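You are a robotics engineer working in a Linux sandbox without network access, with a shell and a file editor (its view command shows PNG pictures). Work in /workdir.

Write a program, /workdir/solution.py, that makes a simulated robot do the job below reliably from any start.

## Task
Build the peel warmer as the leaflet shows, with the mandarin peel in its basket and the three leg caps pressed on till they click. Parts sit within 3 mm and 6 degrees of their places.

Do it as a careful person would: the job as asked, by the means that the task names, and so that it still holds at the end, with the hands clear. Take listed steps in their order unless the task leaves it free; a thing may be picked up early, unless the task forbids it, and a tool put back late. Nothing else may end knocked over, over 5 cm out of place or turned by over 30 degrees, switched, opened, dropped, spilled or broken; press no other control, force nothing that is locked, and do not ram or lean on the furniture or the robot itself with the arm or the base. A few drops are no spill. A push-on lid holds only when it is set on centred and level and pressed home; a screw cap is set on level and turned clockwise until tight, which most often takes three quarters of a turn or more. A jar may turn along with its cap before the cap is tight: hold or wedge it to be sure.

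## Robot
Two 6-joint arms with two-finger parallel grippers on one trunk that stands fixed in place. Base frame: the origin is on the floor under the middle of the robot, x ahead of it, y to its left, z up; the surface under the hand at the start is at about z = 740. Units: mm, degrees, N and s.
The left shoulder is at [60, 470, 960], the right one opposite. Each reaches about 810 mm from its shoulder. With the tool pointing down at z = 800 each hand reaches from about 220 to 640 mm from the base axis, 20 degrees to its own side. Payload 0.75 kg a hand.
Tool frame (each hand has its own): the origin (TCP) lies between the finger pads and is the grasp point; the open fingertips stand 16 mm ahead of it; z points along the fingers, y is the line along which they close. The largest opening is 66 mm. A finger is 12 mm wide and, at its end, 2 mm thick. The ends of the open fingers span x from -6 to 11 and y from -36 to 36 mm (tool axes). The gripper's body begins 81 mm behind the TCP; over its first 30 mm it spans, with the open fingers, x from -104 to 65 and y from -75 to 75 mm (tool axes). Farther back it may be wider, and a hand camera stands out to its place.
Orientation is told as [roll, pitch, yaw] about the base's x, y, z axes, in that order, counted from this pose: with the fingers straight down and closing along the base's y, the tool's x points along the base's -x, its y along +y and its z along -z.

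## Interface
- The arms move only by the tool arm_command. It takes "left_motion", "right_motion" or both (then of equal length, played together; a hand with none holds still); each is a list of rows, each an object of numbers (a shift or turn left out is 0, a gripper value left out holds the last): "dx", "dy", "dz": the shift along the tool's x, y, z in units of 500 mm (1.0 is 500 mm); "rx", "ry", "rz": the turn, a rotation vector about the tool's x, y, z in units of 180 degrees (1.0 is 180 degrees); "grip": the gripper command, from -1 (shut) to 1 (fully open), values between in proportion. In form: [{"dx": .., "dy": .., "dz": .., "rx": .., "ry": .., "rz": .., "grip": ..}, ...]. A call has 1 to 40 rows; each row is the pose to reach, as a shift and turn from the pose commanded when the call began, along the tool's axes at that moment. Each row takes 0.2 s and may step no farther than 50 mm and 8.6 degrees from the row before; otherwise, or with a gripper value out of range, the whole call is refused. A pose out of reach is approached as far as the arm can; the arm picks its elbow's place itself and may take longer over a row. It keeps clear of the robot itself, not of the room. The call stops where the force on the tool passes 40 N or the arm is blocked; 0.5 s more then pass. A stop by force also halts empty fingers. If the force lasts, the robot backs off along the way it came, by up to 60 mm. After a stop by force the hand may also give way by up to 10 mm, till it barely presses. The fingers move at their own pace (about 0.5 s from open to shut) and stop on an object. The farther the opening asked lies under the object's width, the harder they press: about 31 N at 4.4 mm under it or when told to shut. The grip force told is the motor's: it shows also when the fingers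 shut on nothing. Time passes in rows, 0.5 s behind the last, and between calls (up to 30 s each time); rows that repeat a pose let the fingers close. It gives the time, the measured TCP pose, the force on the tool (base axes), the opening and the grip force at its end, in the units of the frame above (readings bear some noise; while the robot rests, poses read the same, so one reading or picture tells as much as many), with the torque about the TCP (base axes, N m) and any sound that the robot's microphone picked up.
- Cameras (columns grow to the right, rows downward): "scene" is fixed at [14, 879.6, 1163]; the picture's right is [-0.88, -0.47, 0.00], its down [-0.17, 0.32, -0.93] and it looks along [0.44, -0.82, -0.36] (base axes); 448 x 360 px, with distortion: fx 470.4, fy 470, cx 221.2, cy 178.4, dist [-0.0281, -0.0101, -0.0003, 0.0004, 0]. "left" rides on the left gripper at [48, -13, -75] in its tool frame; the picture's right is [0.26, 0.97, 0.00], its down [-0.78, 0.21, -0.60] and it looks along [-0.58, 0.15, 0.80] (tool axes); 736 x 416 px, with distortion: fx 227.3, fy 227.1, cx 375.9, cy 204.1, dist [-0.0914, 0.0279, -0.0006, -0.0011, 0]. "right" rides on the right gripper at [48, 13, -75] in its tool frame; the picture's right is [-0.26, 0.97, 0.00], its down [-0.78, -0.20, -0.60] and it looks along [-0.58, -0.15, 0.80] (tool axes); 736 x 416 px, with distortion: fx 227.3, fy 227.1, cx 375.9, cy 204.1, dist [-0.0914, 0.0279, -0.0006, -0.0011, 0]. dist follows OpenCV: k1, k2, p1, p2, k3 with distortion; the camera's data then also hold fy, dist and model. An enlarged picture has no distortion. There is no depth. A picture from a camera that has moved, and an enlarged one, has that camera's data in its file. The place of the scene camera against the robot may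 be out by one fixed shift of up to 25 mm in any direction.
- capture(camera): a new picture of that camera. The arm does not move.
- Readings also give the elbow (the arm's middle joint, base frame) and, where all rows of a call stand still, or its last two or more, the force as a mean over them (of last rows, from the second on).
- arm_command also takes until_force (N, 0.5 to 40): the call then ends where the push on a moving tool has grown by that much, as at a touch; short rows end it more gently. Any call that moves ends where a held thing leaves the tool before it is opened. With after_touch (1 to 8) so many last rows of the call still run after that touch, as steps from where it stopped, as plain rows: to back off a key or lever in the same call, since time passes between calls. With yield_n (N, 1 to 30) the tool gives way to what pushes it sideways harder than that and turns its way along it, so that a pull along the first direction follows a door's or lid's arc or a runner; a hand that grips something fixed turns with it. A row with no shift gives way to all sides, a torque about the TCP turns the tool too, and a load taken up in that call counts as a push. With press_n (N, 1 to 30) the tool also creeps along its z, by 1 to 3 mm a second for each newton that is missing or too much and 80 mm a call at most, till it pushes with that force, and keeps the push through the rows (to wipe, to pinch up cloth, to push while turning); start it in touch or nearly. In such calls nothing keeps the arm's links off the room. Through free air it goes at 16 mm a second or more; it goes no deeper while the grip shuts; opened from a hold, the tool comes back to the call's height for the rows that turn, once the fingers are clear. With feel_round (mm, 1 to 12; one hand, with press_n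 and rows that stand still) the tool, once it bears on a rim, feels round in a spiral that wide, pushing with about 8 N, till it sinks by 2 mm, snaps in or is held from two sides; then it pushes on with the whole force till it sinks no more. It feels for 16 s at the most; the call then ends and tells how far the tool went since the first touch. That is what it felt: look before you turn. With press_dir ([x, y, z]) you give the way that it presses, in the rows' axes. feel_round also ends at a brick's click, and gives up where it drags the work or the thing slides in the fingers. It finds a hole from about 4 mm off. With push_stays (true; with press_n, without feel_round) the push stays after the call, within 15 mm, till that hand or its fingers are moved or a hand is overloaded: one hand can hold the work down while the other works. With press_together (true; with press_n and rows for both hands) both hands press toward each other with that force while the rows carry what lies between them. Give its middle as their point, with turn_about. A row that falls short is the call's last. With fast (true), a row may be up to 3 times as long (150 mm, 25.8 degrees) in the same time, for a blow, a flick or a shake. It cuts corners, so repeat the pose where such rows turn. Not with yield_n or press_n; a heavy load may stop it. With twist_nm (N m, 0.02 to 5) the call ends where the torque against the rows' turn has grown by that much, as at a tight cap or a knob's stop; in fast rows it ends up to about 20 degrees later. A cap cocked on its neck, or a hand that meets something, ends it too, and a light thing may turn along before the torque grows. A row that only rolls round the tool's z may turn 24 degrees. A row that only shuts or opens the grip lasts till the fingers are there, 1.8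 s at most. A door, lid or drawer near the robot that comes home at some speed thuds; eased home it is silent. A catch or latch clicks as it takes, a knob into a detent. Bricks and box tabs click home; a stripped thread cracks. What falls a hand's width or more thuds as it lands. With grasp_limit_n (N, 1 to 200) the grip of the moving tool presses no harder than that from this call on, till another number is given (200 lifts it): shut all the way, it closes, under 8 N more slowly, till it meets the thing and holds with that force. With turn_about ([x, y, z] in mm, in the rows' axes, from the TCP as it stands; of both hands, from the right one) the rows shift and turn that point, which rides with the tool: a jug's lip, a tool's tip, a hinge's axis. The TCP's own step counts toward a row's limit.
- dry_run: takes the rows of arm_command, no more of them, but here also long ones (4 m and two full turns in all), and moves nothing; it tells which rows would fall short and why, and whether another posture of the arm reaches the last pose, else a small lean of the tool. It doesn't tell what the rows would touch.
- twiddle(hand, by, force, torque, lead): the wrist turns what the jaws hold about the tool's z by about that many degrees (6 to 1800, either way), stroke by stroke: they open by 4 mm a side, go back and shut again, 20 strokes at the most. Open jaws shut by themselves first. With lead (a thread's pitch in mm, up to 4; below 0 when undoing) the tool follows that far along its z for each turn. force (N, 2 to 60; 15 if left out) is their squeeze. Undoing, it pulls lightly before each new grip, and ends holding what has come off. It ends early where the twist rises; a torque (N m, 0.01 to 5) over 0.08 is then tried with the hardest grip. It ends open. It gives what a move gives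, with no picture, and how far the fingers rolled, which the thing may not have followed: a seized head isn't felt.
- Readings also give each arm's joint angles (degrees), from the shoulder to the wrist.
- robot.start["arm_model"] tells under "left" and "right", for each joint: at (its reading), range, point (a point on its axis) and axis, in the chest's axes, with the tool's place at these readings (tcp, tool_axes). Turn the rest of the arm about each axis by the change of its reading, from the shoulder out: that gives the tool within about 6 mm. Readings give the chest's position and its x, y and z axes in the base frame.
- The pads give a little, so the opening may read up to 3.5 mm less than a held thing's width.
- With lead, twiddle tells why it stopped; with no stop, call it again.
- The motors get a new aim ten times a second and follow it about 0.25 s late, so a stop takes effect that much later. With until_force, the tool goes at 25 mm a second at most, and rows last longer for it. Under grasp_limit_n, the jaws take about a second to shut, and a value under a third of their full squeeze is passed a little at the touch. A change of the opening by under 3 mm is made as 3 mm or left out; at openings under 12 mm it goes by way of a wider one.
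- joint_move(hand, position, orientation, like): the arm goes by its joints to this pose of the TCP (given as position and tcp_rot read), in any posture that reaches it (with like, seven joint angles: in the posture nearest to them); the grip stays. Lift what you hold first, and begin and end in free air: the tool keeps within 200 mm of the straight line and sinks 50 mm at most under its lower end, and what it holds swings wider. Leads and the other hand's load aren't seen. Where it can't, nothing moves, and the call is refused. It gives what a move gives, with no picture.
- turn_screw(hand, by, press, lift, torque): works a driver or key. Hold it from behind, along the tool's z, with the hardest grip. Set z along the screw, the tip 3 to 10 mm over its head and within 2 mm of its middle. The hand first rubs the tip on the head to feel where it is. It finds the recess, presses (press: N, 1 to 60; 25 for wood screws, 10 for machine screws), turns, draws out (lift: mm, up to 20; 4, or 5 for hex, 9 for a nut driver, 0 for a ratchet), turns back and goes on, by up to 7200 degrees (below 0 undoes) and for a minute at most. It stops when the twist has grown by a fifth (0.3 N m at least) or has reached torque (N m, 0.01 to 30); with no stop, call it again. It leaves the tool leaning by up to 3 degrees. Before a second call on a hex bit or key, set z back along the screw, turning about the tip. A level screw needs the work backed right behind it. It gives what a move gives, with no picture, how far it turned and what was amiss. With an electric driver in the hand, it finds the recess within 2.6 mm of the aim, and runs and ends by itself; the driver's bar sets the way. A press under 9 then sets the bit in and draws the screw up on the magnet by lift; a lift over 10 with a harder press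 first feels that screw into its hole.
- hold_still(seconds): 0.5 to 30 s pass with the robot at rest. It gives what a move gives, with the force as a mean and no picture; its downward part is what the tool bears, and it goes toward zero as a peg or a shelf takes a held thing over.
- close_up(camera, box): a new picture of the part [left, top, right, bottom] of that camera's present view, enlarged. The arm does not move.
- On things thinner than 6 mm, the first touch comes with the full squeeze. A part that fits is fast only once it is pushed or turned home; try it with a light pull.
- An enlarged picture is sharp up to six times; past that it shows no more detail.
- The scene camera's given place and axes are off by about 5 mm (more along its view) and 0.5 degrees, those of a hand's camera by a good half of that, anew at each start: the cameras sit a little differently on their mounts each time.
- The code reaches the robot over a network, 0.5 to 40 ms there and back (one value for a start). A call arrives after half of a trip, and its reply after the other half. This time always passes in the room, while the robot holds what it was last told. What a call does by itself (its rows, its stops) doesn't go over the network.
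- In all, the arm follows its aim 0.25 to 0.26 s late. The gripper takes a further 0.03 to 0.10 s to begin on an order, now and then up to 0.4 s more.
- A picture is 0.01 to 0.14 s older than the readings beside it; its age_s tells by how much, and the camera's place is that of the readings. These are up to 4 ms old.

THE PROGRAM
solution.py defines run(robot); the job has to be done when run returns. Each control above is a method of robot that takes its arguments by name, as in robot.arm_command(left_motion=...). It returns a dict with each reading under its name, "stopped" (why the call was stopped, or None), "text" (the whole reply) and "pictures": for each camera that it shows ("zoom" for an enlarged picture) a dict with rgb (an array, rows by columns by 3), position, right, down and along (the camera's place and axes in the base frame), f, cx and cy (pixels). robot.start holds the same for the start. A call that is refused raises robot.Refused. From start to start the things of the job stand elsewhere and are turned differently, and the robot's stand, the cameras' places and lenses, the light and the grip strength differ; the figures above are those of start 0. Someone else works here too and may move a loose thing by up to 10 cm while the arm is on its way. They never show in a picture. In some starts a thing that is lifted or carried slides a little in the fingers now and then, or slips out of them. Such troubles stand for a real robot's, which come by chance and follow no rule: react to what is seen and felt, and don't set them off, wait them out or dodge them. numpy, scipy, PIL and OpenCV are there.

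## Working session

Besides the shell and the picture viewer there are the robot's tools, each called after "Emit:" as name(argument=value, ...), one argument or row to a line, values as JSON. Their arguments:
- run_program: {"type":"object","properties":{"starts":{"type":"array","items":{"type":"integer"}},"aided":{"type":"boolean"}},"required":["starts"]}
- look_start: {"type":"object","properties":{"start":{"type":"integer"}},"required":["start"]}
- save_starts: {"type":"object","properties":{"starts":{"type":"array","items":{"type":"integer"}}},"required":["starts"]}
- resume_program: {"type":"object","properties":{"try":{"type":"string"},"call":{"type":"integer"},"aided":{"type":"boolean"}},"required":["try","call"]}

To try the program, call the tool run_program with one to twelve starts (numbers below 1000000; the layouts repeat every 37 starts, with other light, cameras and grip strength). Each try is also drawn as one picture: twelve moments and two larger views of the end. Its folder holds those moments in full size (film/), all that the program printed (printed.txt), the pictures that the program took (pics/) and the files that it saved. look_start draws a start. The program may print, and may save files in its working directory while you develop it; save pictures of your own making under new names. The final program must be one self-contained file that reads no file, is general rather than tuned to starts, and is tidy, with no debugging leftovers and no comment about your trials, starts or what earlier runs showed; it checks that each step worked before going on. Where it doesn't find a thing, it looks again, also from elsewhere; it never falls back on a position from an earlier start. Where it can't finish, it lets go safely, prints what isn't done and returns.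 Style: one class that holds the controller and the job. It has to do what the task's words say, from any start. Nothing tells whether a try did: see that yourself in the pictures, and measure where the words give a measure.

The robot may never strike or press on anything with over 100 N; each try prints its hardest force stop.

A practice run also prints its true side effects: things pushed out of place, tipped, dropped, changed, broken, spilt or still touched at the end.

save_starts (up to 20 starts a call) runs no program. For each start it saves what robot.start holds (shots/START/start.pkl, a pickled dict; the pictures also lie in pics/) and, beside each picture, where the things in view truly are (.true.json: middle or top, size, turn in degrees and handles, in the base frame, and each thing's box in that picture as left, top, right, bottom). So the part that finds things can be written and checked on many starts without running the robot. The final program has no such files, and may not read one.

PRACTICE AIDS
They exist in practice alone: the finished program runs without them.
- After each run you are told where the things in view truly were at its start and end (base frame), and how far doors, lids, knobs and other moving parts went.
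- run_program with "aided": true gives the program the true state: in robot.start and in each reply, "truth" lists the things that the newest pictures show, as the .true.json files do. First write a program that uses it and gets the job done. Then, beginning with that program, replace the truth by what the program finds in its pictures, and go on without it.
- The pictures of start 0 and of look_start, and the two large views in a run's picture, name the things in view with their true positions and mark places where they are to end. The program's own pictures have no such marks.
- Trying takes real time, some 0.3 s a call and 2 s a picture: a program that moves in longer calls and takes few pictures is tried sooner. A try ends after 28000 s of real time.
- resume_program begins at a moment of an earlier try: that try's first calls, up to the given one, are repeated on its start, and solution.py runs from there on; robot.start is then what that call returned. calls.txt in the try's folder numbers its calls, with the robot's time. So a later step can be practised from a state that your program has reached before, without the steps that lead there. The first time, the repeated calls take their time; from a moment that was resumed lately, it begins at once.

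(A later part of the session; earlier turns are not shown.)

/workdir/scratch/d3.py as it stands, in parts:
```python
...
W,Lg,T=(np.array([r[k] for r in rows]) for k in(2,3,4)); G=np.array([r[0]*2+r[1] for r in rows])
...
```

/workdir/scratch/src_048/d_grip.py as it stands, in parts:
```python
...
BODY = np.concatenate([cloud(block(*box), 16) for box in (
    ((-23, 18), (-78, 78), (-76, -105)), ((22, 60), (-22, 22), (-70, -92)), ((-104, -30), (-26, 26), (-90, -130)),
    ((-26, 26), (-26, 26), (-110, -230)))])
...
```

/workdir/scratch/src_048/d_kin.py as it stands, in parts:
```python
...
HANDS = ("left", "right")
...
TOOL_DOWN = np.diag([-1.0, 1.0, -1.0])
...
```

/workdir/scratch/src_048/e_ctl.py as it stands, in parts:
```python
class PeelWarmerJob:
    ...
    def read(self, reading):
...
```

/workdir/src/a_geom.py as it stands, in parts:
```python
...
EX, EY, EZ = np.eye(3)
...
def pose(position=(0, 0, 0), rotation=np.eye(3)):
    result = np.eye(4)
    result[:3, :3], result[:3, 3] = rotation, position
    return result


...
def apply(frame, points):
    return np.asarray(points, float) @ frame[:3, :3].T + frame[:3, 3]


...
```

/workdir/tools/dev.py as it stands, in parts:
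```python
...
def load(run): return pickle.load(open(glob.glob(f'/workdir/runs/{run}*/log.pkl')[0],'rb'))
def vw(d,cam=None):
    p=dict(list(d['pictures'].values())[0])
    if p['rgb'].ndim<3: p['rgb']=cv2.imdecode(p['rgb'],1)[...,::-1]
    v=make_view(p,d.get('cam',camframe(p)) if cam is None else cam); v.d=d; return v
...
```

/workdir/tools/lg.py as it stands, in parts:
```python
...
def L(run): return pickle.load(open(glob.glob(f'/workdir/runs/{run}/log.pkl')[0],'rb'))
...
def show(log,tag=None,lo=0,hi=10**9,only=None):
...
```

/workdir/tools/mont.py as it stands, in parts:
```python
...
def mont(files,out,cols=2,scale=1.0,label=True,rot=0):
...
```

View /workdir/scratch/o.png

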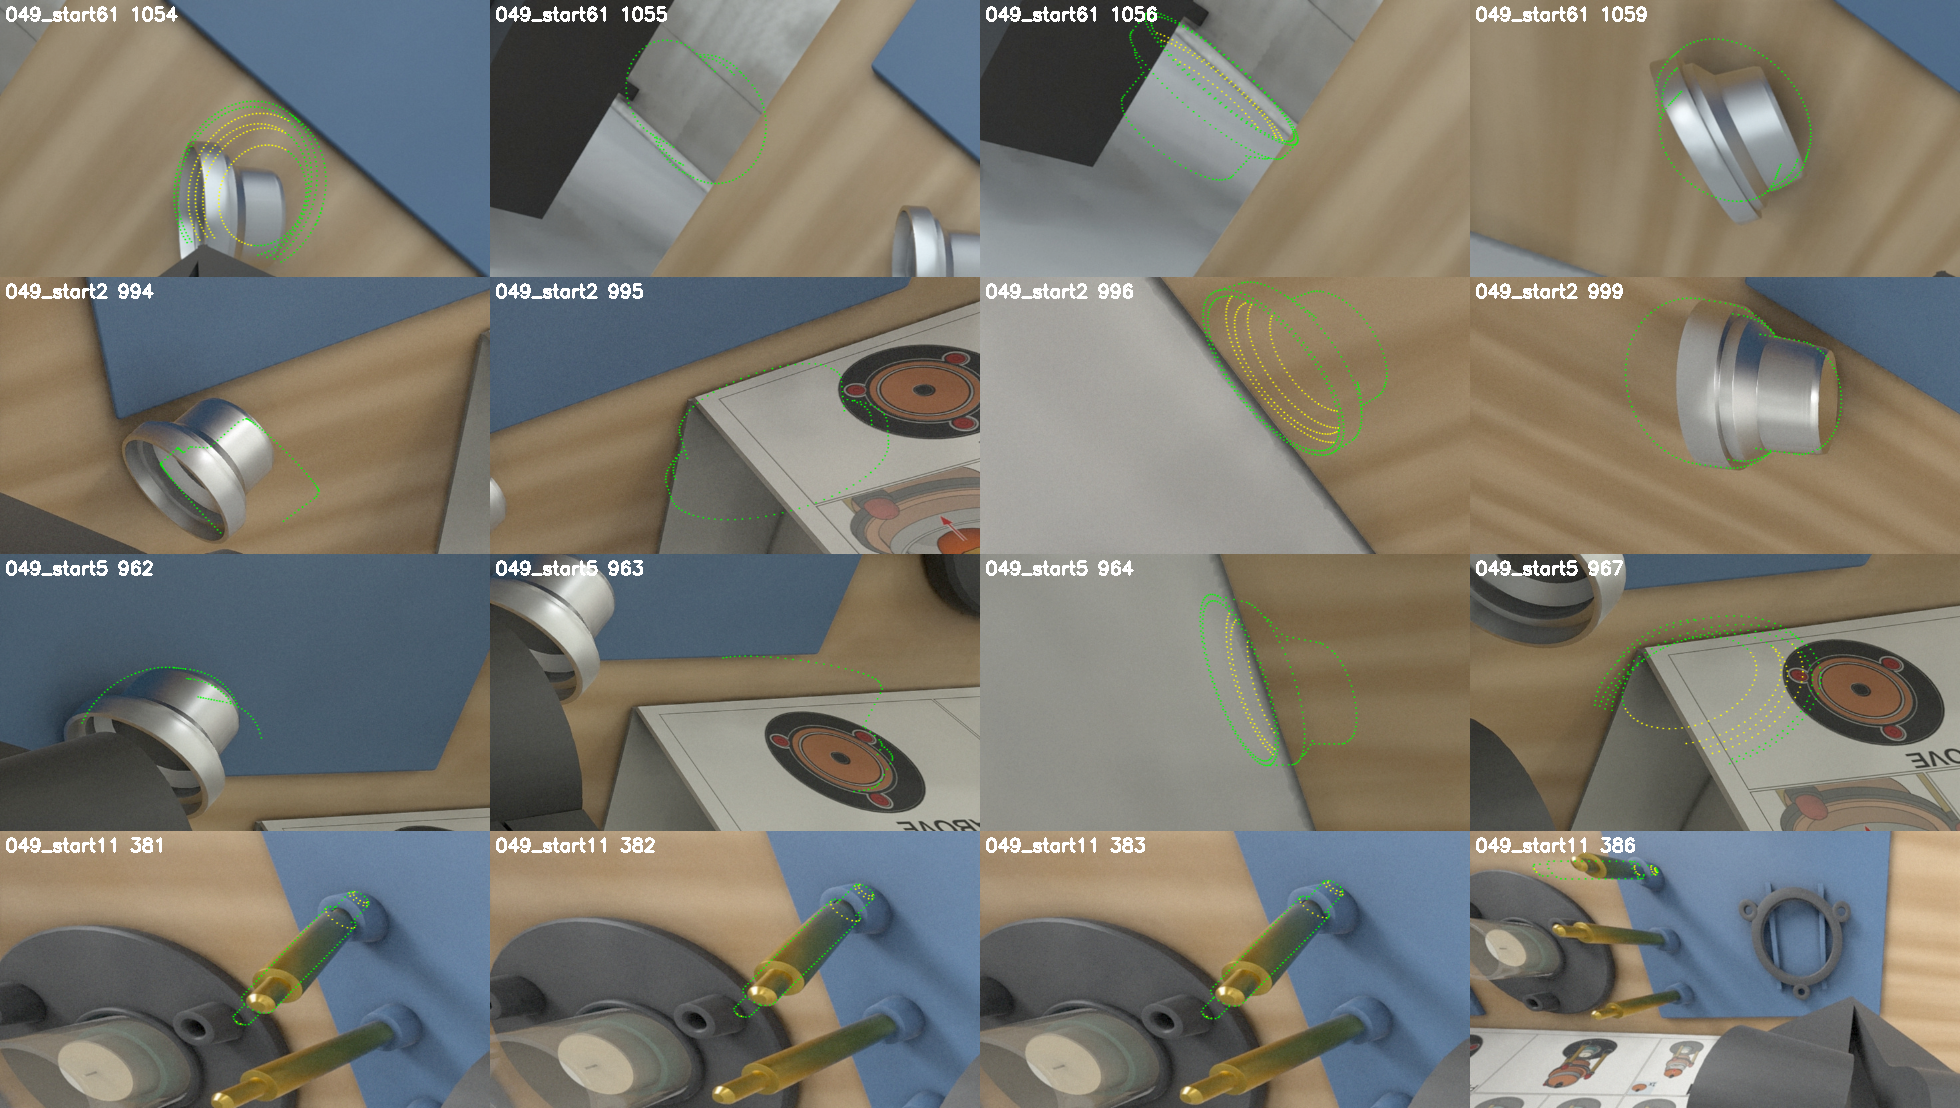

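```bash
cd /workdir && cat > scratch/t2.py <<'E'
exec(open('/workdir/tools/lg.py').read())
log=L('049_start5')
for i,d in enumerate(log):
    if d.get('stopped'):
        print(i,d['stack'],d['stopped'][:90],d['right_position'],d['right_joint angles'],d['right_elbow'],d['right_ft_force'],'L',d['left_position'])
s=[i for i,d in enumerate(log) if d.get('stopped')]
show(log,lo=s[0]-14,hi=s[0]+3)
print([ (k,T[:3,3].round(0)) for k,T in [d for d in log[:s[0]] if 'things' in d][-1]['things'] if k=='basket'])
E
python3 scratch/t2.py; ls runs/049_start5/film
```

```text
1594 ['inspect', 'travel'] stopped in row 9 (right hand): the arm was blocked (upper arm on something outside); the c [224.9, -332.7, 965.4] [42.3, -41.6, 0.0, 146.1, -3.4, 52.4, -4.2] [-54.0, -573.9, 1223.8] [0.0, -3.0, -4.3] L [286.2, 473.0, 1039.0]
1596 ['inspect', 'travel'] stopped in row 3 (right hand): the arm was blocked; the commanded pose is now the measured [223.1, -329.7, 960.3] [45.6, -39.1, 0.0, 145.3, -6.6, 53.7, 6.4] [-40.0, -571.9, 1230.0] [1.2, 1.6, 0.4] L [286.1, 473.0, 1038.9]
1601 ['inspect', 'travel'] stopped in row 5 (right hand): the arm was blocked (upper arm on something outside); the c [206.3, -298.6, 947.2] [50.5, -37.1, 0.0, 147.4, -1.5, 47.0, -1.4] [-25.1, -573.1, 1235.0] [3.2, 6.4, -4.0] L [286.1, 472.8, 1038.8]
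1603 ['inspect', 'travel'] stopped in row 3 (right hand): the force on the tool passed its limit at 40 N (the reading [194.6, -314.0, 925.0] [49.7, -37.3, 0.0, 151.1, -0.7, 46.9, -2.3] [-27.0, -572.9, 1235.0] [2.9, 2.3, -3.8] L [286.1, 472.9, 1038.7]
1605 ['recover', 'slide'] stopped in row 5 (right hand): the force on the tool passed its limit at 40 N (the reading [199.7, -313.4, 952.9] [50.1, -37.3, 0.0, 144.9, -2.4, 55.4, -3.2] [-26.0, -573.0, 1234.9] [4.8, 6.7, 0.9] L [286.0, 472.9, 1038.7]
1580 2017 arm_c inspect/find/travel at[262.3 260.5 1002.9] w0.0 F[-3.9 4.7 -1.3]
1581 0 captu inspect/find/survey
1582 0 close inspect/find/survey rec basket [293.0 524.6 807.6] tilt94 f0.48
1583 0 close inspect/find/survey rec basket [249.7 374.7 772.0] tilt88 f0.24
1584 0 close inspect/find/survey rec basket [294.1 491.0 803.6] tilt95 f0.62
1585 2023 arm_c inspect/find/travel at[290.6 470.1 1031.4] w0.0 F[5.6 0.0 1.7]
1586 2026 arm_c inspect/find/travel at[536.1 -392.1 998.4] w0.0 F[-8.8 -2.4 -3.3]
1587 0 captu inspect/find/survey
1588 0 close inspect/find/survey rec basket [542.7 -244.4 807.1] tilt180 f0.25
1589 0 close inspect/find/survey rec basket [634.0 -153.5 789.8] tilt90 f0.19
1590 0 close inspect/find/survey rec basket [491.8 -645.9 744.9] tilt1 f0.11
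1591 2032 arm_c inspect/find/travel at[327.0 -507.6 995.4] w0.0 F[7.8 -0.1 0.7]
1592 0 captu inspect/find/survey
1593 0 close inspect/find/survey rec basket [243.4 -228.9 776.9] tilt93 f0.59
1594 2036 arm_c inspect/travel STOP stopped in row 9 (right hand): the arm was blocked (upper ar
1595 2036 joint recover
1596 2037 arm_c inspect/travel STOP stopped in row 3 (right hand): the arm was blocked; the comm
1597 2038 joint recover
[]
00_0s.png
01_55s.png
02_117s.png
03_185s.png
04_291s.png
05_448s.png
06_725s.png
07_893s.png
08_1099s.png
09_1356s.png
10_1672s.png
11_2050s.png
```

View /workdir/runs/049_start5/film.png

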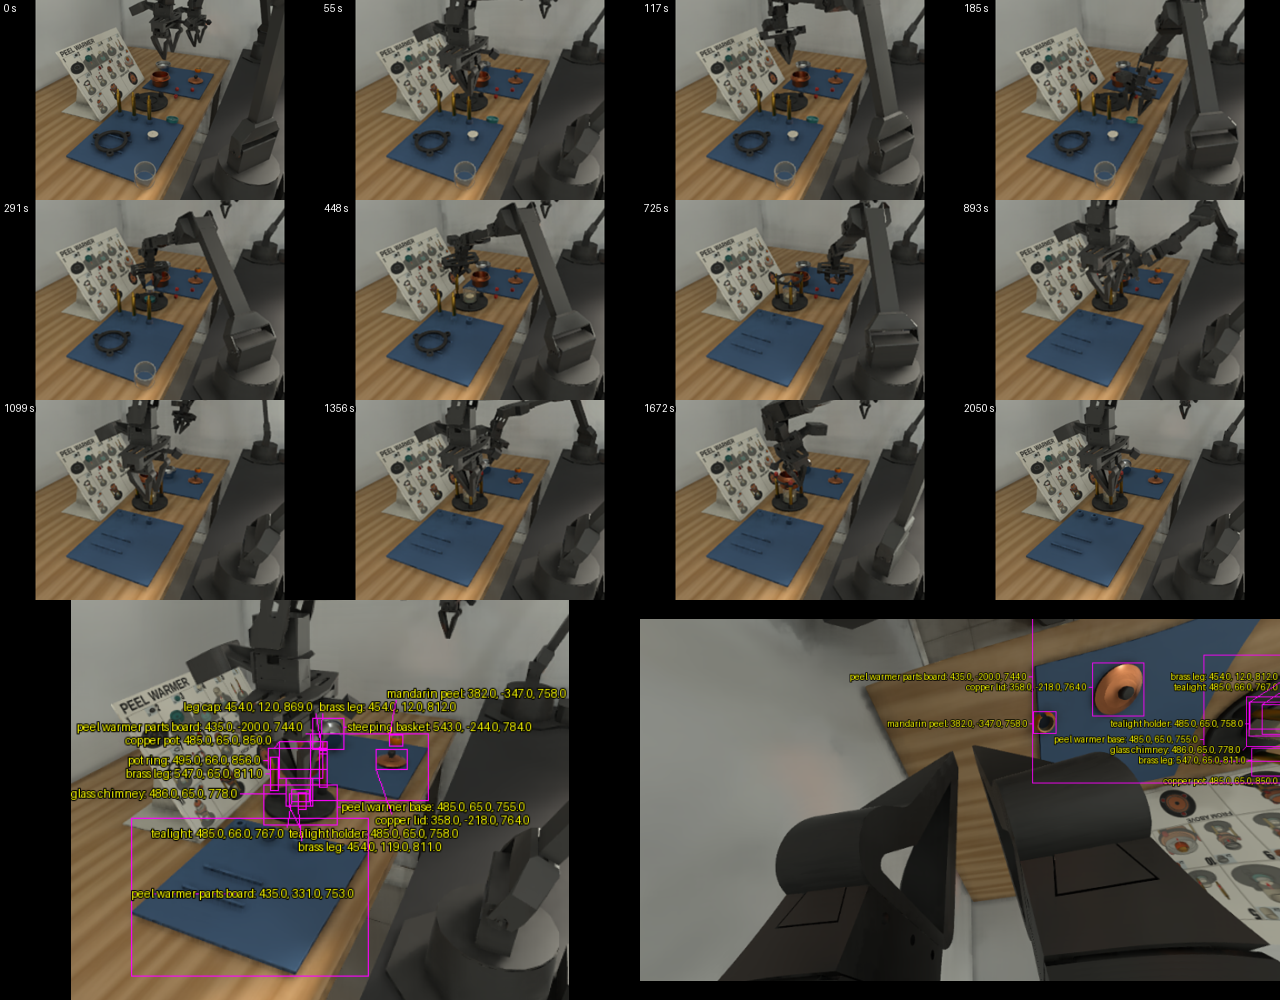

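```bash
cd /workdir && cat > scratch/t3.py <<'E'
exec(open('/workdir/tools/lg.py').read())
import collections
for path in sorted(glob.glob('/workdir/runs/03[38]*/log.pkl')+glob.glob('/workdir/runs/04[79]*/log.pkl')):
    log=pickle.load(open(path,'rb')); s=path.split('/')[-2]
    for h in HANDS:
        D=[d for d in log if h+'_elbow' in d]
        q=np.array([d[h+'_joint angles'] for d in D]); e=np.array([d[h+'_elbow'] for d in D]); i=q[:,1].argmin()
        s+=f" | {h[0]} sh {q[i,1]:.0f} el {q[:,3].max():.0f} ex {e[:,0].min():.0f} {D[i]['tag']}:{'/'.join(D[i]['stack'][:2])} n<-25:{(q[:,1]<-25).sum()}"
    print(s)
E
python3 scratch/t3.py; grep -l "something outside" runs/*/printed.txt
```

```text
033_start16 | l sh -52 el 146 ex -126 chimney:pick/grip_at n<-25:6 | r sh -32 el 140 ex -46 lid:inspect/travel n<-25:2
033_start18 | l sh -42 el 148 ex -83 holder:pick/grip_at n<-25:5 | r sh -48 el 150 ex -101 peel:inspect/travel n<-25:22
033_start21 | l sh -34 el 138 ex -51 chimney:inspect/survey n<-25:3 | r sh -33 el 140 ex -49 lid:pick/grip_at n<-25:2
033_start25 | l sh -42 el 144 ex -96 chimney:inspect/survey n<-25:3 | r sh -42 el 145 ex -64 lid:pick/grip_at n<-25:2
033_start31 | l sh -40 el 142 ex -65 chimney:inspect/survey n<-25:6 | r sh -29 el 138 ex -20 cap2:pick/grip_at n<-25:2
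033_start32 | l sh -56 el 149 ex -150 chimney:pick/grip_at n<-25:6 | r sh -34 el 141 ex -50 cap0:inspect/travel n<-25:5
033_start33 | l sh -43 el 144 ex -82 chimney:pick/grip_at n<-25:3 | r sh -56 el 151 ex -154 lid:pick/grip_at n<-25:5
033_start34 | l sh -30 el 135 ex -33 chimney:pick/grip_at n<-25:3 | r sh -38 el 145 ex -65 peel:inspect/travel n<-25:6
033_start35 | l sh -27 el 139 ex -25 tealight:inspect/travel n<-25:3 | r sh -24 el 126 ex -8 :find/travel n<-25:0
033_start36 | l sh -25 el 134 ex -11 chimney:inspect/travel n<-25:3 | r sh -25 el 127 ex -11 :travel n<-25:0
038_start37 | l sh -43 el 147 ex -100 chimney:inspect/survey n<-25:8 | r sh -24 el 134 ex -8 : n<-25:0
038_start38 | l sh -39 el 147 ex -84 tealight:pick/grip_at n<-25:3 | r sh -34 el 142 ex -48 peel:inspect/travel n<-25:3
038_start39 | l sh -24 el 131 ex -9 cap0:put_on/let_go n<-25:0 | r sh -24 el 136 ex -10 leg1:pick/grip_at n<-25:0
038_start40 | l sh -32 el 142 ex -31 holder:pick/grip_at n<-25:2 | r sh -25 el 136 ex -11 : n<-25:0
038_start41 | l sh -28 el 139 ex -26 tealight:inspect/travel n<-25:3 | r sh -29 el 138 ex -32 peel:pick/grip_at n<-25:3
038_start42 | l sh -49 el 146 ex -128 chimney:pick/grip_at n<-25:3 | r sh -26 el 136 ex -14 peel:inspect/travel n<-25:3
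038_start43 | l sh -33 el 138 ex -29 chimney:pick/grip_at n<-25:3 | r sh -29 el 138 ex -26 cap0:inspect/travel n<-25:2
038_start44 | l sh -56 el 149 ex -149 chimney:pick/grip_at n<-25:6 | r sh -39 el 145 ex -76 cap2:pick/grip_at n<-25:3
038_start45 | l sh -46 el 144 ex -101 chimney:pick/grip_at n<-25:3 | r sh -56 el 150 ex -148 peel:pick/grip_at n<-25:11
038_start46 | l sh -43 el 145 ex -88 chimney:pick/grip_at n<-25:6 | r sh -33 el 142 ex -51 cap0:inspect/travel n<-25:5
038_start62 | l sh -43 el 144 ex -98 chimney:inspect/travel n<-25:3 | r sh -42 el 146 ex -64 lid:inspect/travel n<-25:7
038_start73 | l sh -26 el 134 ex -9 chimney:inspect/survey n<-25:3 | r sh -42 el 146 ex -90 cap1:inspect/travel n<-25:8
047_start39 | l sh -24 el 131 ex -9 chimney:put_on/settle n<-25:0 | r sh -24 el 136 ex -8 :travel n<-25:0
047_start41 | l sh -27 el 138 ex -24 tealight:pick/grip_at n<-25:3 | r sh -29 el 138 ex -31 peel:inspect/travel n<-25:3
047_start44 | l sh -56 el 149 ex -150 chimney:pick/grip_at n<-25:6 | r sh -40 el 145 ex -78 cap2:inspect/survey n<-25:3
047_start48 | l sh -34 el 139 ex -56 chimney:inspect/survey n<-25:6 | r sh -28 el 138 ex -20 peel:pick/grip_at n<-25:3
047_start50 | l sh -27 el 135 ex -17 chimney:pick/grip_at n<-25:2 | r sh -39 el 144 ex -82 cap0:inspect/travel n<-25:3
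047_start58 | l sh -32 el 138 ex -45 chimney:inspect/survey n<-25:3 | r sh -33 el 140 ex -50 lid:inspect/travel n<-25:2
049_start11 | l sh -35 el 139 ex -59 chimney:inspect/travel n<-25:6 | r sh -25 el 120 ex -11 :travel n<-25:0
049_start17 | l sh -35 el 139 ex -55 chimney:inspect/travel n<-25:2 | r sh -41 el 148 ex -82 cap0:pick/grip_at n<-25:4
049_start2 | l sh -63 el 150 ex -178 basket:inspect/travel n<-25:1 | r sh -59 el 148 ex -159 basket:inspect/travel n<-25:2
049_start28 | l sh -33 el 142 ex -45 tealight:pick/grip_at n<-25:3 | r sh -32 el 139 ex -44 peel:pick/grip_at n<-25:3
049_start5 | l sh -51 el 147 ex -136 chimney:pick/grip_at n<-25:6 | r sh -42 el 151 ex -55 basket:inspect/travel n<-25:11
049_start61 | l sh -59 el 147 ex -162 basket:inspect/travel n<-25:13 | r sh -30 el 140 ex -29 cap0:inspect/travel n<-25:4
runs/049_start5/printed.txt
```

```bash
cd /workdir && cat > scratch/t4.py <<'E'
exec(open('/workdir/tools/lg.py').read())
SH={'left':np.array([60,470,960.]),'right':np.array([60,-470,960.])}
def dist(d):
    h=d['h']; P=apply(d['tool'],BODY[:,:3])-SH[h]
    # column from the platform to the shoulder
    z=np.clip(P[:,2],-125,0); a=np.linalg.norm(P-z[:,None]*EZ,axis=1)
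    return a.min(),BODY[a.argmin(),:3].round(0)
for path in sorted(glob.glob('/workdir/runs/03[38]*/log.pkl')+glob.glob('/workdir/runs/04[79]*/log.pkl')):
    log=pickle.load(open(path,'rb')); s=path.split('/')[-2]
    D=[(dist(d),i,d) for i,d in enumerate(log) if 'tool' in d and 'aim' in d]
    (a,p),i,d=min(D,key=lambda x:x[0][0]); print(s,round(a),p,i,d['tag'],d['stack'][:2],d[d['h']+'_ft_force'])
log=L('049_start5')
for i in (1594,1596,1601,1603,1605):
    d=dict(log[i]); d['h']='right'; d['tool']=pose(d['right_position'],Rotation.from_euler('xyz',d['right_tcp_rot'],degrees=True).as_matrix()@TOOL_DOWN); print(i,dist(d))
E
python3 scratch/t4.py
```

```text
033_start16 105 [ 60.   7. -70.] 194 chimney ['pick', 'grip_at'] [2.8, -2.0, 2.7]
033_start18 106 [ 60.  -7. -70.] 841 peel ['pick', 'grip_at'] [0.1, -0.3, 0.3]
033_start21 160 [ 60.  -7. -70.] 902 lid ['pick', 'grip_at'] [5.0, 1.1, 2.0]
033_start25 130 [ 60.  -7. -70.] 972 lid ['pick', 'grip_at'] [4.1, 3.2, 1.8]
033_start31 143 [ 60.   7. -70.] 208 chimney ['pick', 'grip_at'] [2.8, -1.8, 0.2]
033_start32 93 [ 60.  -7. -70.] 213 chimney ['pick', 'grip_at'] [-0.6, -1.5, 1.7]
033_start33 80 [ 60.  -7. -70.] 793 lid ['pick', 'grip_at'] [1.9, -0.7, 2.8]
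033_start34 139 [ 60.  -7. -70.] 804 peel ['pick', 'grip_at'] [0.1, -0.1, 0.1]
033_start35 180 [ 60.   7. -92.] 196 tealight ['pick', 'grip_at'] [-2.3, -0.3, -1.7]
033_start36 199 [ 60.  -7. -81.] 189 chimney ['pick', 'grip_at'] [1.7, -0.5, -0.5]
038_start37 125 [ 60.   7. -70.] 168 tealight ['pick', 'grip_at'] [3.3, -2.5, 2.2]
038_start38 129 [ 60.  -7. -81.] 182 tealight ['pick', 'grip_at'] [2.7, -0.6, 0.2]
038_start39 199 [ 60.  -7. -92.] 451 cap0 ['pick', 'grip_at'] [-1.9, 0.6, 0.6]
038_start40 161 [ 60.  -7. -81.] 105 holder ['pick', 'grip_at'] [1.8, -0.2, -0.2]
038_start41 180 [ 60.  -7. -92.] 156 tealight ['pick', 'grip_at'] [1.7, 0.4, -0.3]
038_start42 109 [ 60.  -7. -70.] 191 chimney ['pick', 'grip_at'] [1.7, -0.1, 2.2]
038_start43 173 [ 60.  -7. -70.] 247 chimney ['pick', 'grip_at'] [1.3, -0.6, -0.8]
038_start44 86 [ 60.  -7. -70.] 184 chimney ['pick', 'grip_at'] [2.6, -2.3, 2.3]
038_start45 83 [ 60.   7. -70.] 760 peel ['pick', 'grip_at'] [-1.9, 0.0, 1.2]
038_start46 133 [ 60.  -7. -70.] 242 chimney ['pick', 'grip_at'] [5.3, -1.2, 2.6]
038_start62 129 [ 60.  -7. -70.] 866 lid ['pick', 'grip_at'] [3.1, 2.1, 1.2]
038_start73 128 [ 60.  -7. -70.] 533 cap1 ['pick', 'grip_at'] [-1.1, 0.8, 0.3]
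047_start39 199 [ 60.  -7. -92.] 707 cap0 ['pick', 'grip_at'] [3.2, 0.0, 0.1]
047_start41 180 [ 60.  -7. -81.] 1123 peel ['pick', 'grip_at'] [3.6, -0.5, -0.6]
047_start44 84 [ 60.  -7. -70.] 306 chimney ['pick', 'grip_at'] [2.6, -0.3, 2.8]
047_start48 163 [ 60.  -7. -70.] 296 chimney ['pick', 'grip_at'] [4.5, -1.1, 1.0]
047_start50 139 [ 60.  -7. -70.] 676 cap0 ['pick', 'grip_at'] [-2.4, 0.3, -0.4]
047_start58 161 [ 60.   7. -70.] 1265 lid ['pick', 'grip_at'] [-2.7, 0.8, -1.5]
049_start11 159 [ 60.  -7. -70.] 263 chimney ['pick', 'grip_at'] [3.7, -1.4, 0.2]
049_start17 124 [ 60.   7. -81.] 633 cap0 ['pick', 'grip_at'] [0.4, -0.1, -0.2]
049_start2 78 [ 60.  -7. -70.] 1339 basket ['inspect', 'travel'] [1.9, -0.1, 3.7]
049_start28 162 [ 60.   7. -70.] 216 tealight ['pick', 'grip_at'] [-0.7, 1.1, 1.1]
049_start5 105 [ 60.   7. -70.] 244 chimney ['pick', 'grip_at'] [2.4, -0.3, 2.8]
049_start61 92 [ 60.  -7. -70.] 1269 basket ['inspect', 'travel'] [2.3, -1.2, 3.7]
1594 (np.float64(137.5858385193517), array([ 60.,  22., -81.]))
1596 (np.float64(141.52354515759248), array([ 60.,   7., -81.]))
1601 (np.float64(142.6000710295777), array([ 60.,   7., -92.]))
1603 (np.float64(122.92617263663242), array([ 60.,   7., -92.]))
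1605 (np.float64(137.5667767161438), array([ 60.,  22., -70.]))
```

```bash
cd /workdir && cat > scratch/t3.py <<'E'
exec(open('/workdir/tools/lg.py').read())
for path in sorted(glob.glob('/workdir/runs/03[238]*/log.pkl')+glob.glob('/workdir/runs/04[79]*/log.pkl')):
    log=pickle.load(open(path,'rb')); s=path.split('/')[-2]
    for h in HANDS:
        D=[d for d in log if h+'_elbow' in d]
        e=np.array([d[h+'_elbow'] for d in D]); i=np.abs(e[:,1]).argmax(); p=np.array([d[h+'_position'] for d in D])
        s+=f" | {h[0]} {e[i].round(0)} {D[i]['tag']}:{'/'.join(D[i]['stack'][:2])} tcp {np.abs(p[:,1]).max():.0f}"
    print(s)
log=L('049_start5')
idx=[i for i,d in enumerate(log) if d['call']=='capture' and d['h']=='right' and i>940]
idx=sorted(idx,key=lambda i:log[i]['cam'][1,2])[:6]
mont([vw(log[i]).rgb for i in idx],'/workdir/scratch/o.png',2)
E
python3 scratch/t3.py
```

```text
032_start16 | l [-125.  539. 1194.] chimney:inspect/travel tcp 474 | r [  10. -521. 1257.] peel:inspect/survey tcp 472
032_start18 | l [ 275.  550. 1163.] basket:inspect/travel tcp 696 | r [  -7. -526. 1253.] cap0:inspect/travel tcp 470
032_start19 | l [ -35.  518. 1247.] chimney:inspect/travel tcp 470 | r [ -73. -538. 1227.] cap0:inspect/survey tcp 510
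032_start20 | l [  -8.  527. 1253.] chimney:inspect/survey tcp 471 | r [   3. -505. 1258.] cap0:inspect/travel tcp 472
032_start21 | l [ 217.  535. 1214.] chimney:recover/put_down tcp 556 | r [ 306. -487. 1141.] cap1:pick/grip_at tcp 472
032_start24 | l [  -8.  509. 1256.] tealight:inspect/travel tcp 485 | r [ -37. -515. 1247.] cap0:inspect/travel tcp 471
032_start25 | l [  38.  500. 1264.] holder:inspect/travel tcp 531 | r [ -13. -495. 1256.] cap0:inspect/travel tcp 470
032_start26 | l [ -33.  537. 1244.] chimney:pick/grip_at tcp 479 | r [ -44. -521. 1243.] lid:inspect/travel tcp 474
032_start27 | l [  -3.  473. 1259.] :find/travel tcp 495 | r [ -38. -520. 1245.] peel:pick/grip_at tcp 469
032_start28 | l [ -45.  511. 1244.] tealight:inspect/travel tcp 475 | r [ -41. -501. 1247.] peel:inspect/travel tcp 484
032_start7 | l [ -37.  552. 1238.] tealight:pick/grip_at tcp 484 | r [ 265. -527. 1180.] cap0:pick/grip_at tcp 480
032_start8 | l [ -93.  541. 1215.] chimney:inspect/travel tcp 473 | r [ -31. -550. 1241.] lid:inspect/travel tcp 581
033_start16 | l [-124.  538. 1195.] chimney:inspect/travel tcp 474 | r [  10. -520. 1258.] peel:pick/grip_at tcp 472
033_start18 | l [ -83.  536. 1222.] holder:pick/grip_at tcp 474 | r [-101. -562. 1203.] peel:inspect/travel tcp 471
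033_start21 | l [ -50.  507. 1243.] chimney:inspect/travel tcp 484 | r [ -49. -506. 1243.] lid:pick/grip_at tcp 470
033_start25 | l [  -4.  501. 1257.] tealight:pick/grip_at tcp 474 | r [ -64. -563. 1224.] lid:pick/grip_at tcp 582
033_start31 | l [ -65.  544. 1229.] chimney:pick/grip_at tcp 474 | r [ -20. -521. 1251.] cap2:pick/grip_at tcp 472
033_start32 | l [ -26.  545. 1244.] tealight:inspect/travel tcp 470 | r [ -30. -544. 1243.] cap0:inspect/travel tcp 468
033_start33 | l [ -82.  543. 1221.] chimney:inspect/survey tcp 477 | r [ -30. -539. 1244.] peel:pick/grip_at tcp 474
033_start34 | l [ 199.  509. 1230.] chimney:pick/grip_at tcp 474 | r [ -65. -524. 1234.] peel:inspect/travel tcp 479
033_start35 | l [ 224.  504. 1216.] tealight:pick/grip_at tcp 485 | r [  -4. -494. 1258.] :find/travel tcp 478
033_start36 | l [  -2.  512. 1257.] chimney:pick/grip_at tcp 488 | r [ 186. -489. 1238.] leg1:inspect/find tcp 524
038_start37 | l [ -71.  553. 1223.] tealight:pick/grip_at tcp 471 | r [  -4. -472. 1259.] :find/travel tcp 484
038_start38 | l [ 199.  486. 1232.] tealight:pick/grip_at tcp 483 | r [ -48. -519. 1242.] peel:inspect/travel tcp 478
038_start39 | l [   1.  488. 1260.] chimney:inspect/travel tcp 477 | r [ 115. -495. 1260.] cap2:inspect/survey tcp 532
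038_start40 | l [ -31.  526. 1247.] holder:pick/grip_at tcp 488 | r [  -1. -495. 1259.] :find/travel tcp 476
038_start41 | l [ 232.  500. 1211.] tealight:pick/grip_at tcp 472 | r [ 238. -505. 1206.] peel:pick/grip_at tcp 473
038_start42 | l [  -1.  471. 1260.] :find/travel tcp 483 | r [ -14. -499. 1255.] peel:inspect/travel tcp 476
038_start43 | l [ -29.  542. 1244.] chimney:pick/grip_at tcp 469 | r [ -25. -512. 1251.] cap0:inspect/travel tcp 470
038_start44 | l [ -27.  543. 1244.] tealight:inspect/survey tcp 486 | r [ -76. -515. 1230.] cap2:pick/grip_at tcp 482
038_start45 | l [-101.  532. 1213.] chimney:pick/grip_at tcp 472 | r [ -29. -546. 1242.] lid:inspect/travel tcp 481
038_start46 | l [ -88.  535. 1220.] chimney:pick/grip_at tcp 476 | r [  13. -527. 1257.] peel:inspect/travel tcp 472
038_start62 | l [  -4.  502. 1257.] tealight:inspect/survey tcp 474 | r [ -64. -563. 1224.] lid:inspect/travel tcp 470
038_start73 | l [  -3.  514. 1256.] chimney:inspect/survey tcp 469 | r [ -41. -515. 1245.] cap2:inspect/travel tcp 471
047_start39 | l [   1.  488. 1260.] chimney:inspect/travel tcp 476 | r [ 242. -567. 1186.] pot:pick/grip_at tcp 604
047_start41 | l [ 207.  505. 1226.] tealight:pick/grip_at tcp 566 | r [ 240. -504. 1205.] peel:pick/grip_at tcp 473
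047_start44 | l [ 230.  544. 1203.] chimney:recover/put_down tcp 625 | r [ -78. -516. 1229.] cap2:inspect/survey tcp 486
047_start48 | l [ 253.  553. 1182.] ring:pick/grip_at tcp 586 | r [ -19. -510. 1253.] peel:inspect/travel tcp 479
047_start50 | l [ -17.  495. 1255.] chimney:inspect/travel tcp 509 | r [ 277. -576. 1147.] basket:recover/put_down tcp 589
047_start58 | l [ -44.  504. 1246.] chimney:inspect/travel tcp 535 | r [ -49. -504. 1244.] lid:inspect/travel tcp 472
049_start11 | l [ -19.  519. 1251.] tealight:inspect/travel tcp 482 | r [   1. -473. 1260.] leg0:inspect/find tcp 479
049_start17 | l [  33.  519. 1261.] chimney:inspect/travel tcp 477 | r [ -82. -521. 1226.] cap0:inspect/travel tcp 494
049_start2 | l [-178.  509. 1149.] basket:inspect/travel tcp 600 | r [-159. -529. 1165.] basket:inspect/travel tcp 638
049_start28 | l [ -45.  512. 1244.] tealight:inspect/travel tcp 540 | r [ 259. -512. 1188.] basket:inspect/travel tcp 512
049_start5 | l [ -46.  575. 1227.] basket:inspect/travel tcp 482 | r [ -54. -574. 1224.] basket:inspect/travel tcp 519
049_start61 | l [ -71.  585. 1212.] basket:inspect/travel tcp 531 | r [  57. -558. 1253.] basket:inspect/travel tcp 504
```

View /workdir/scratch/o.png

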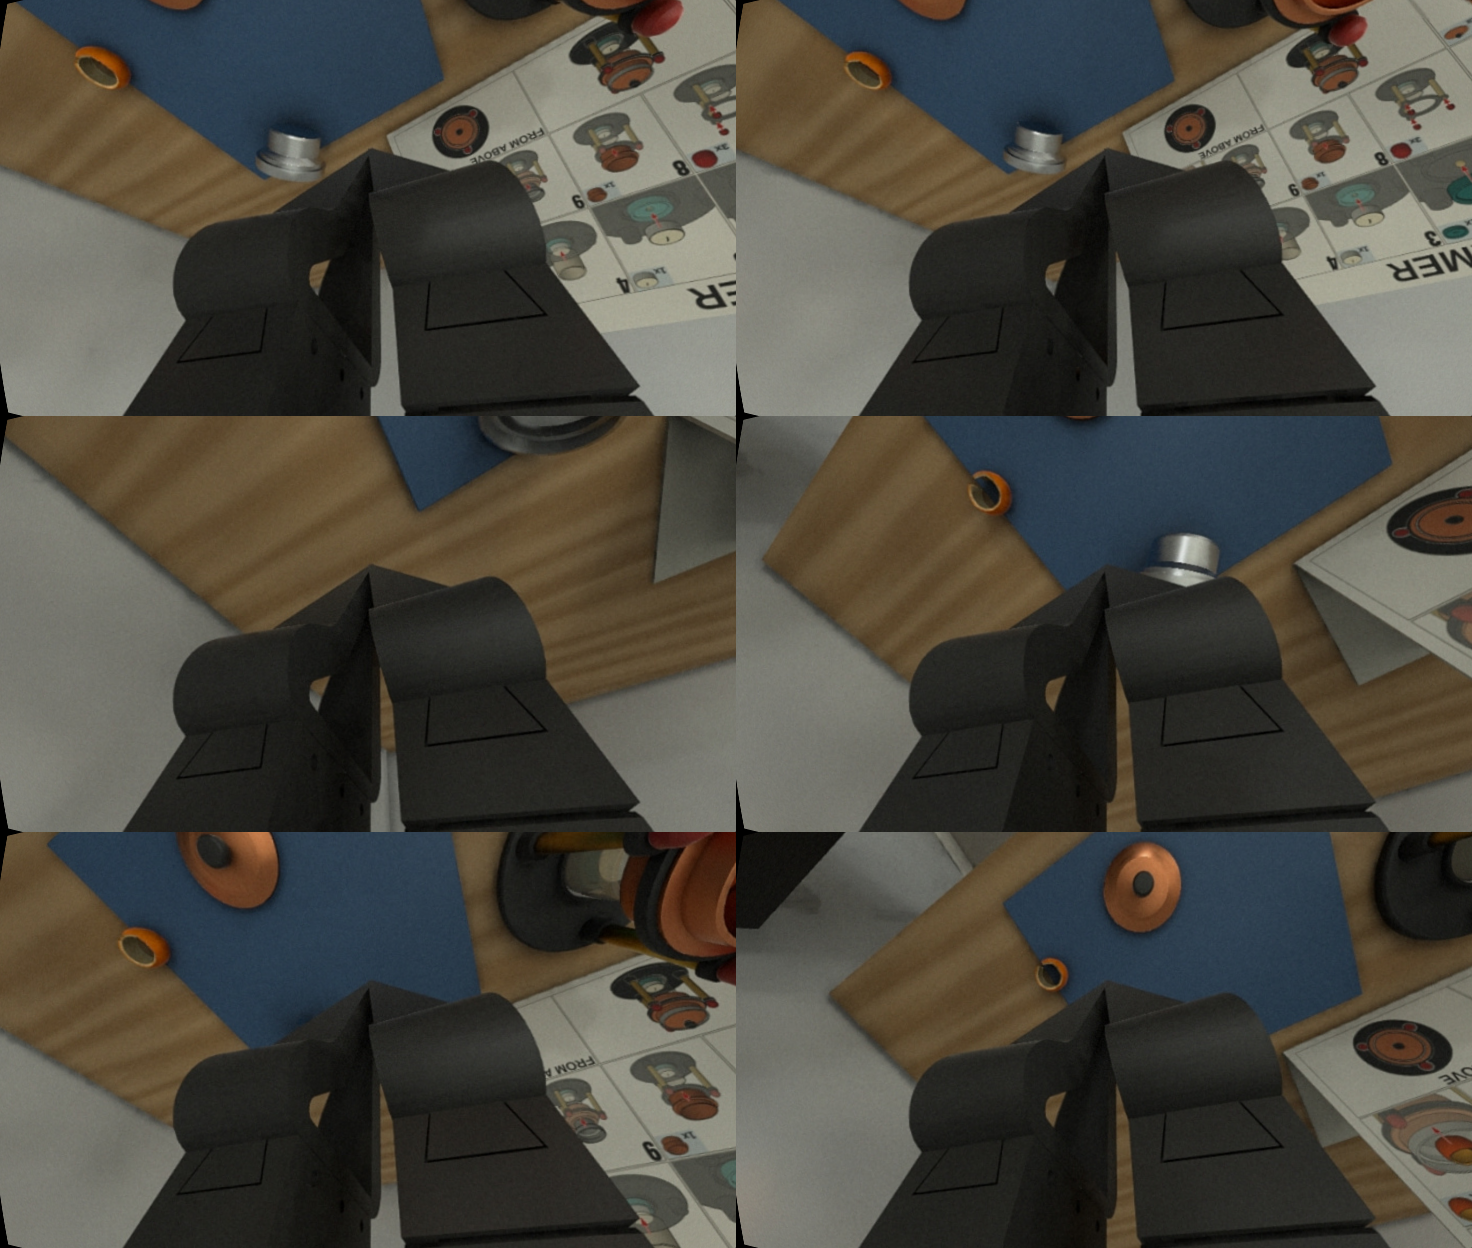

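```bash
cd /workdir && cat > scratch/t3.py <<'E'
exec(open('/workdir/tools/lg.py').read())
for path in sorted(glob.glob('/workdir/runs/03[38]*/log.pkl')+glob.glob('/workdir/runs/04[5679]*/log.pkl')):
    log=pickle.load(open(path,'rb')); s=path.split('/')[-2]
    sn=[d for d in log if 'snap' in d]
    if sn: s+=' span '+str(np.round(pickle.loads(sn[-1]['snap'])['span']))
    for h,sg in (('left',1),('right',-1)):
        best=(0,)
        for i,d in enumerate(log):
            if 'aims' in d and d['h']==h and len(d['aims'])>1:
                A=np.array(d['aims']); t=np.linspace(0,1,15)[:,None,None]; Q=(A[:-1]*(1-t)+A[1:]*t).reshape(-1,6)
                y=470+sg*306*np.sin(Q[:,1])*np.sin(Q[:,0]); end=470+sg*306*np.sin(A[[0,-1],1])*np.sin(A[[0,-1],0])
                best=max(best,(y.max(),end.max(),d['tag']+':'+'/'.join(d['stack'][:2])))
        s+=f" | {h[0]} {best[0]:.0f} (ends {best[1]:.0f}) {best[2]}"
    print(s)
E
python3 scratch/t3.py
```

```text
033_start16 | l 539 (ends 539) chimney:pick/grip_at | r 523 (ends 523) peel:pick/grip_at
033_start18 span [-640.  752.] | l 537 (ends 537) holder:pick/grip_at | r 561 (ends 561) peel:pick/grip_at
033_start21 | l 507 (ends 507) chimney:pick/grip_at | r 504 (ends 504) lid:pick/grip_at
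033_start25 span [-692.  716.] | l 505 (ends 505) holder:pick/grip_at | r 564 (ends 564) lid:pick/grip_at
033_start31 | l 545 (ends 545) chimney:pick/grip_at | r 522 (ends 522) cap2:pick/grip_at
033_start32 | l 547 (ends 547) tealight:pick/grip_at | r 545 (ends 545) cap0:pick/grip_at
033_start33 | l 543 (ends 543) chimney:pick/grip_at | r 540 (ends 540) peel:pick/grip_at
033_start34 span [-668.  670.] | l 509 (ends 509) chimney:pick/grip_at | r 523 (ends 523) peel:pick/grip_at
033_start35 span [-636.  766.] | l 505 (ends 505) tealight:pick/slide | r 495 (ends 495) :find/travel
033_start36 span [-686.  720.] | l 513 (ends 513) chimney:pick/grip_at | r 488 (ends 488) leg1:recover/slide
038_start37 | l 554 (ends 554) tealight:pick/grip_at | r 479 (ends 472) cap0:pick/grip_at
038_start38 span [-636.  736.] | l 486 (ends 486) tealight:pick/slide | r 518 (ends 518) peel:pick/grip_at
038_start39 span [-742.  664.] | l 489 (ends 489) chimney:pick/grip_at | r 495 (ends 492) cap2:inspect/travel
038_start40 | l 527 (ends 527) holder:pick/grip_at | r 496 (ends 496) :find/travel
038_start41 | l 501 (ends 501) tealight:pick/grip_at | r 505 (ends 505) peel:pick/grip_at
038_start42 span [-640.  760.] | l 482 (ends 463) chimney:inspect/travel | r 501 (ends 501) peel:pick/grip_at
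038_start43 | l 543 (ends 543) chimney:pick/grip_at | r 512 (ends 512) cap0:pick/grip_at
038_start44 span [-634.  752.] | l 546 (ends 546) tealight:pick/grip_at | r 516 (ends 516) cap2:pick/grip_at
038_start45 | l 534 (ends 534) chimney:pick/grip_at | r 549 (ends 549) lid:pick/grip_at
038_start46 span [-692.  716.] | l 537 (ends 537) chimney:pick/grip_at | r 527 (ends 527) peel:pick/grip_at
038_start62 | l 502 (ends 502) holder:pick/grip_at | r 560 (ends 560) lid:pick/grip_at
038_start73 span [-688.  722.] | l 512 (ends 512) chimney:pick/grip_at | r 515 (ends 515) cap2:pick/grip_at
045_start41 span [-686.  714.] | l 483 (ends 483) chimney:pick/grip_at | r 486 (ends 483) cap0:inspect/travel
045_start44 span [-634.  750.] | l 546 (ends 546) tealight:pick/grip_at | r 515 (ends 515) cap2:pick/grip_at
045_start48 span [-692.  714.] | l 519 (ends 519) tealight:pick/grip_at | r 513 (ends 513) peel:pick/grip_at
045_start58 span [-690.  690.] | l 506 (ends 506) chimney:pick/grip_at | r 506 (ends 506) lid:pick/grip_at
046_start39 | l 489 (ends 489) chimney:pick/grip_at | r 477 (ends 470) :
046_start41 span [-690.  698.] | l 483 (ends 483) chimney:pick/grip_at | r 506 (ends 506) peel:pick/grip_at
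046_start48 span [-688.  714.] | l 519 (ends 519) tealight:pick/grip_at | r 475 (ends 470) :
046_start58 span [-688.  666.] | l 507 (ends 507) chimney:pick/grip_at | r 506 (ends 506) lid:pick/grip_at
047_start39 span [-744.  664.] | l 489 (ends 489) chimney:pick/grip_at | r 567 (ends 567) pot:pick/grip_at
047_start41 span [-682.  714.] | l 505 (ends 505) tealight:pick/grip_at | r 504 (ends 504) peel:pick/grip_at
047_start44 span [-634.  752.] | l 546 (ends 546) tealight:pick/grip_at | r 516 (ends 516) cap2:pick/grip_at
047_start48 span [-688.  716.] | l 553 (ends 553) ring:pick/grip_at | r 512 (ends 512) peel:pick/grip_at
047_start50 span [-736.  664.] | l 496 (ends 496) chimney:pick/grip_at | r 574 (ends 574) basket:recover/put_down
047_start58 span [-688.  690.] | l 506 (ends 506) chimney:pick/grip_at | r 506 (ends 506) lid:pick/grip_at
049_start11 span [-692.  714.] | l 521 (ends 521) tealight:pick/grip_at | r 477 (ends 470) :
049_start17 span [-736.  668.] | l 522 (ends 522) chimney:pick/grip_at | r 521 (ends 521) cap0:pick/grip_at
049_start2 span [-744.  666.] | l 533 (ends 512) basket:inspect/find | r 527 (ends 526) basket:inspect/travel
049_start28 span [-740.  668.] | l 514 (ends 514) tealight:pick/grip_at | r 512 (ends 512) basket:pick/grip_at
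049_start5 span [-640.  760.] | l 577 (ends 577) basket:inspect/travel | r 573 (ends 573) basket:
049_start61 span [-640.  760.] | l 585 (ends 585) basket:inspect/travel | r 562 (ends 562) basket:inspect/travel
```

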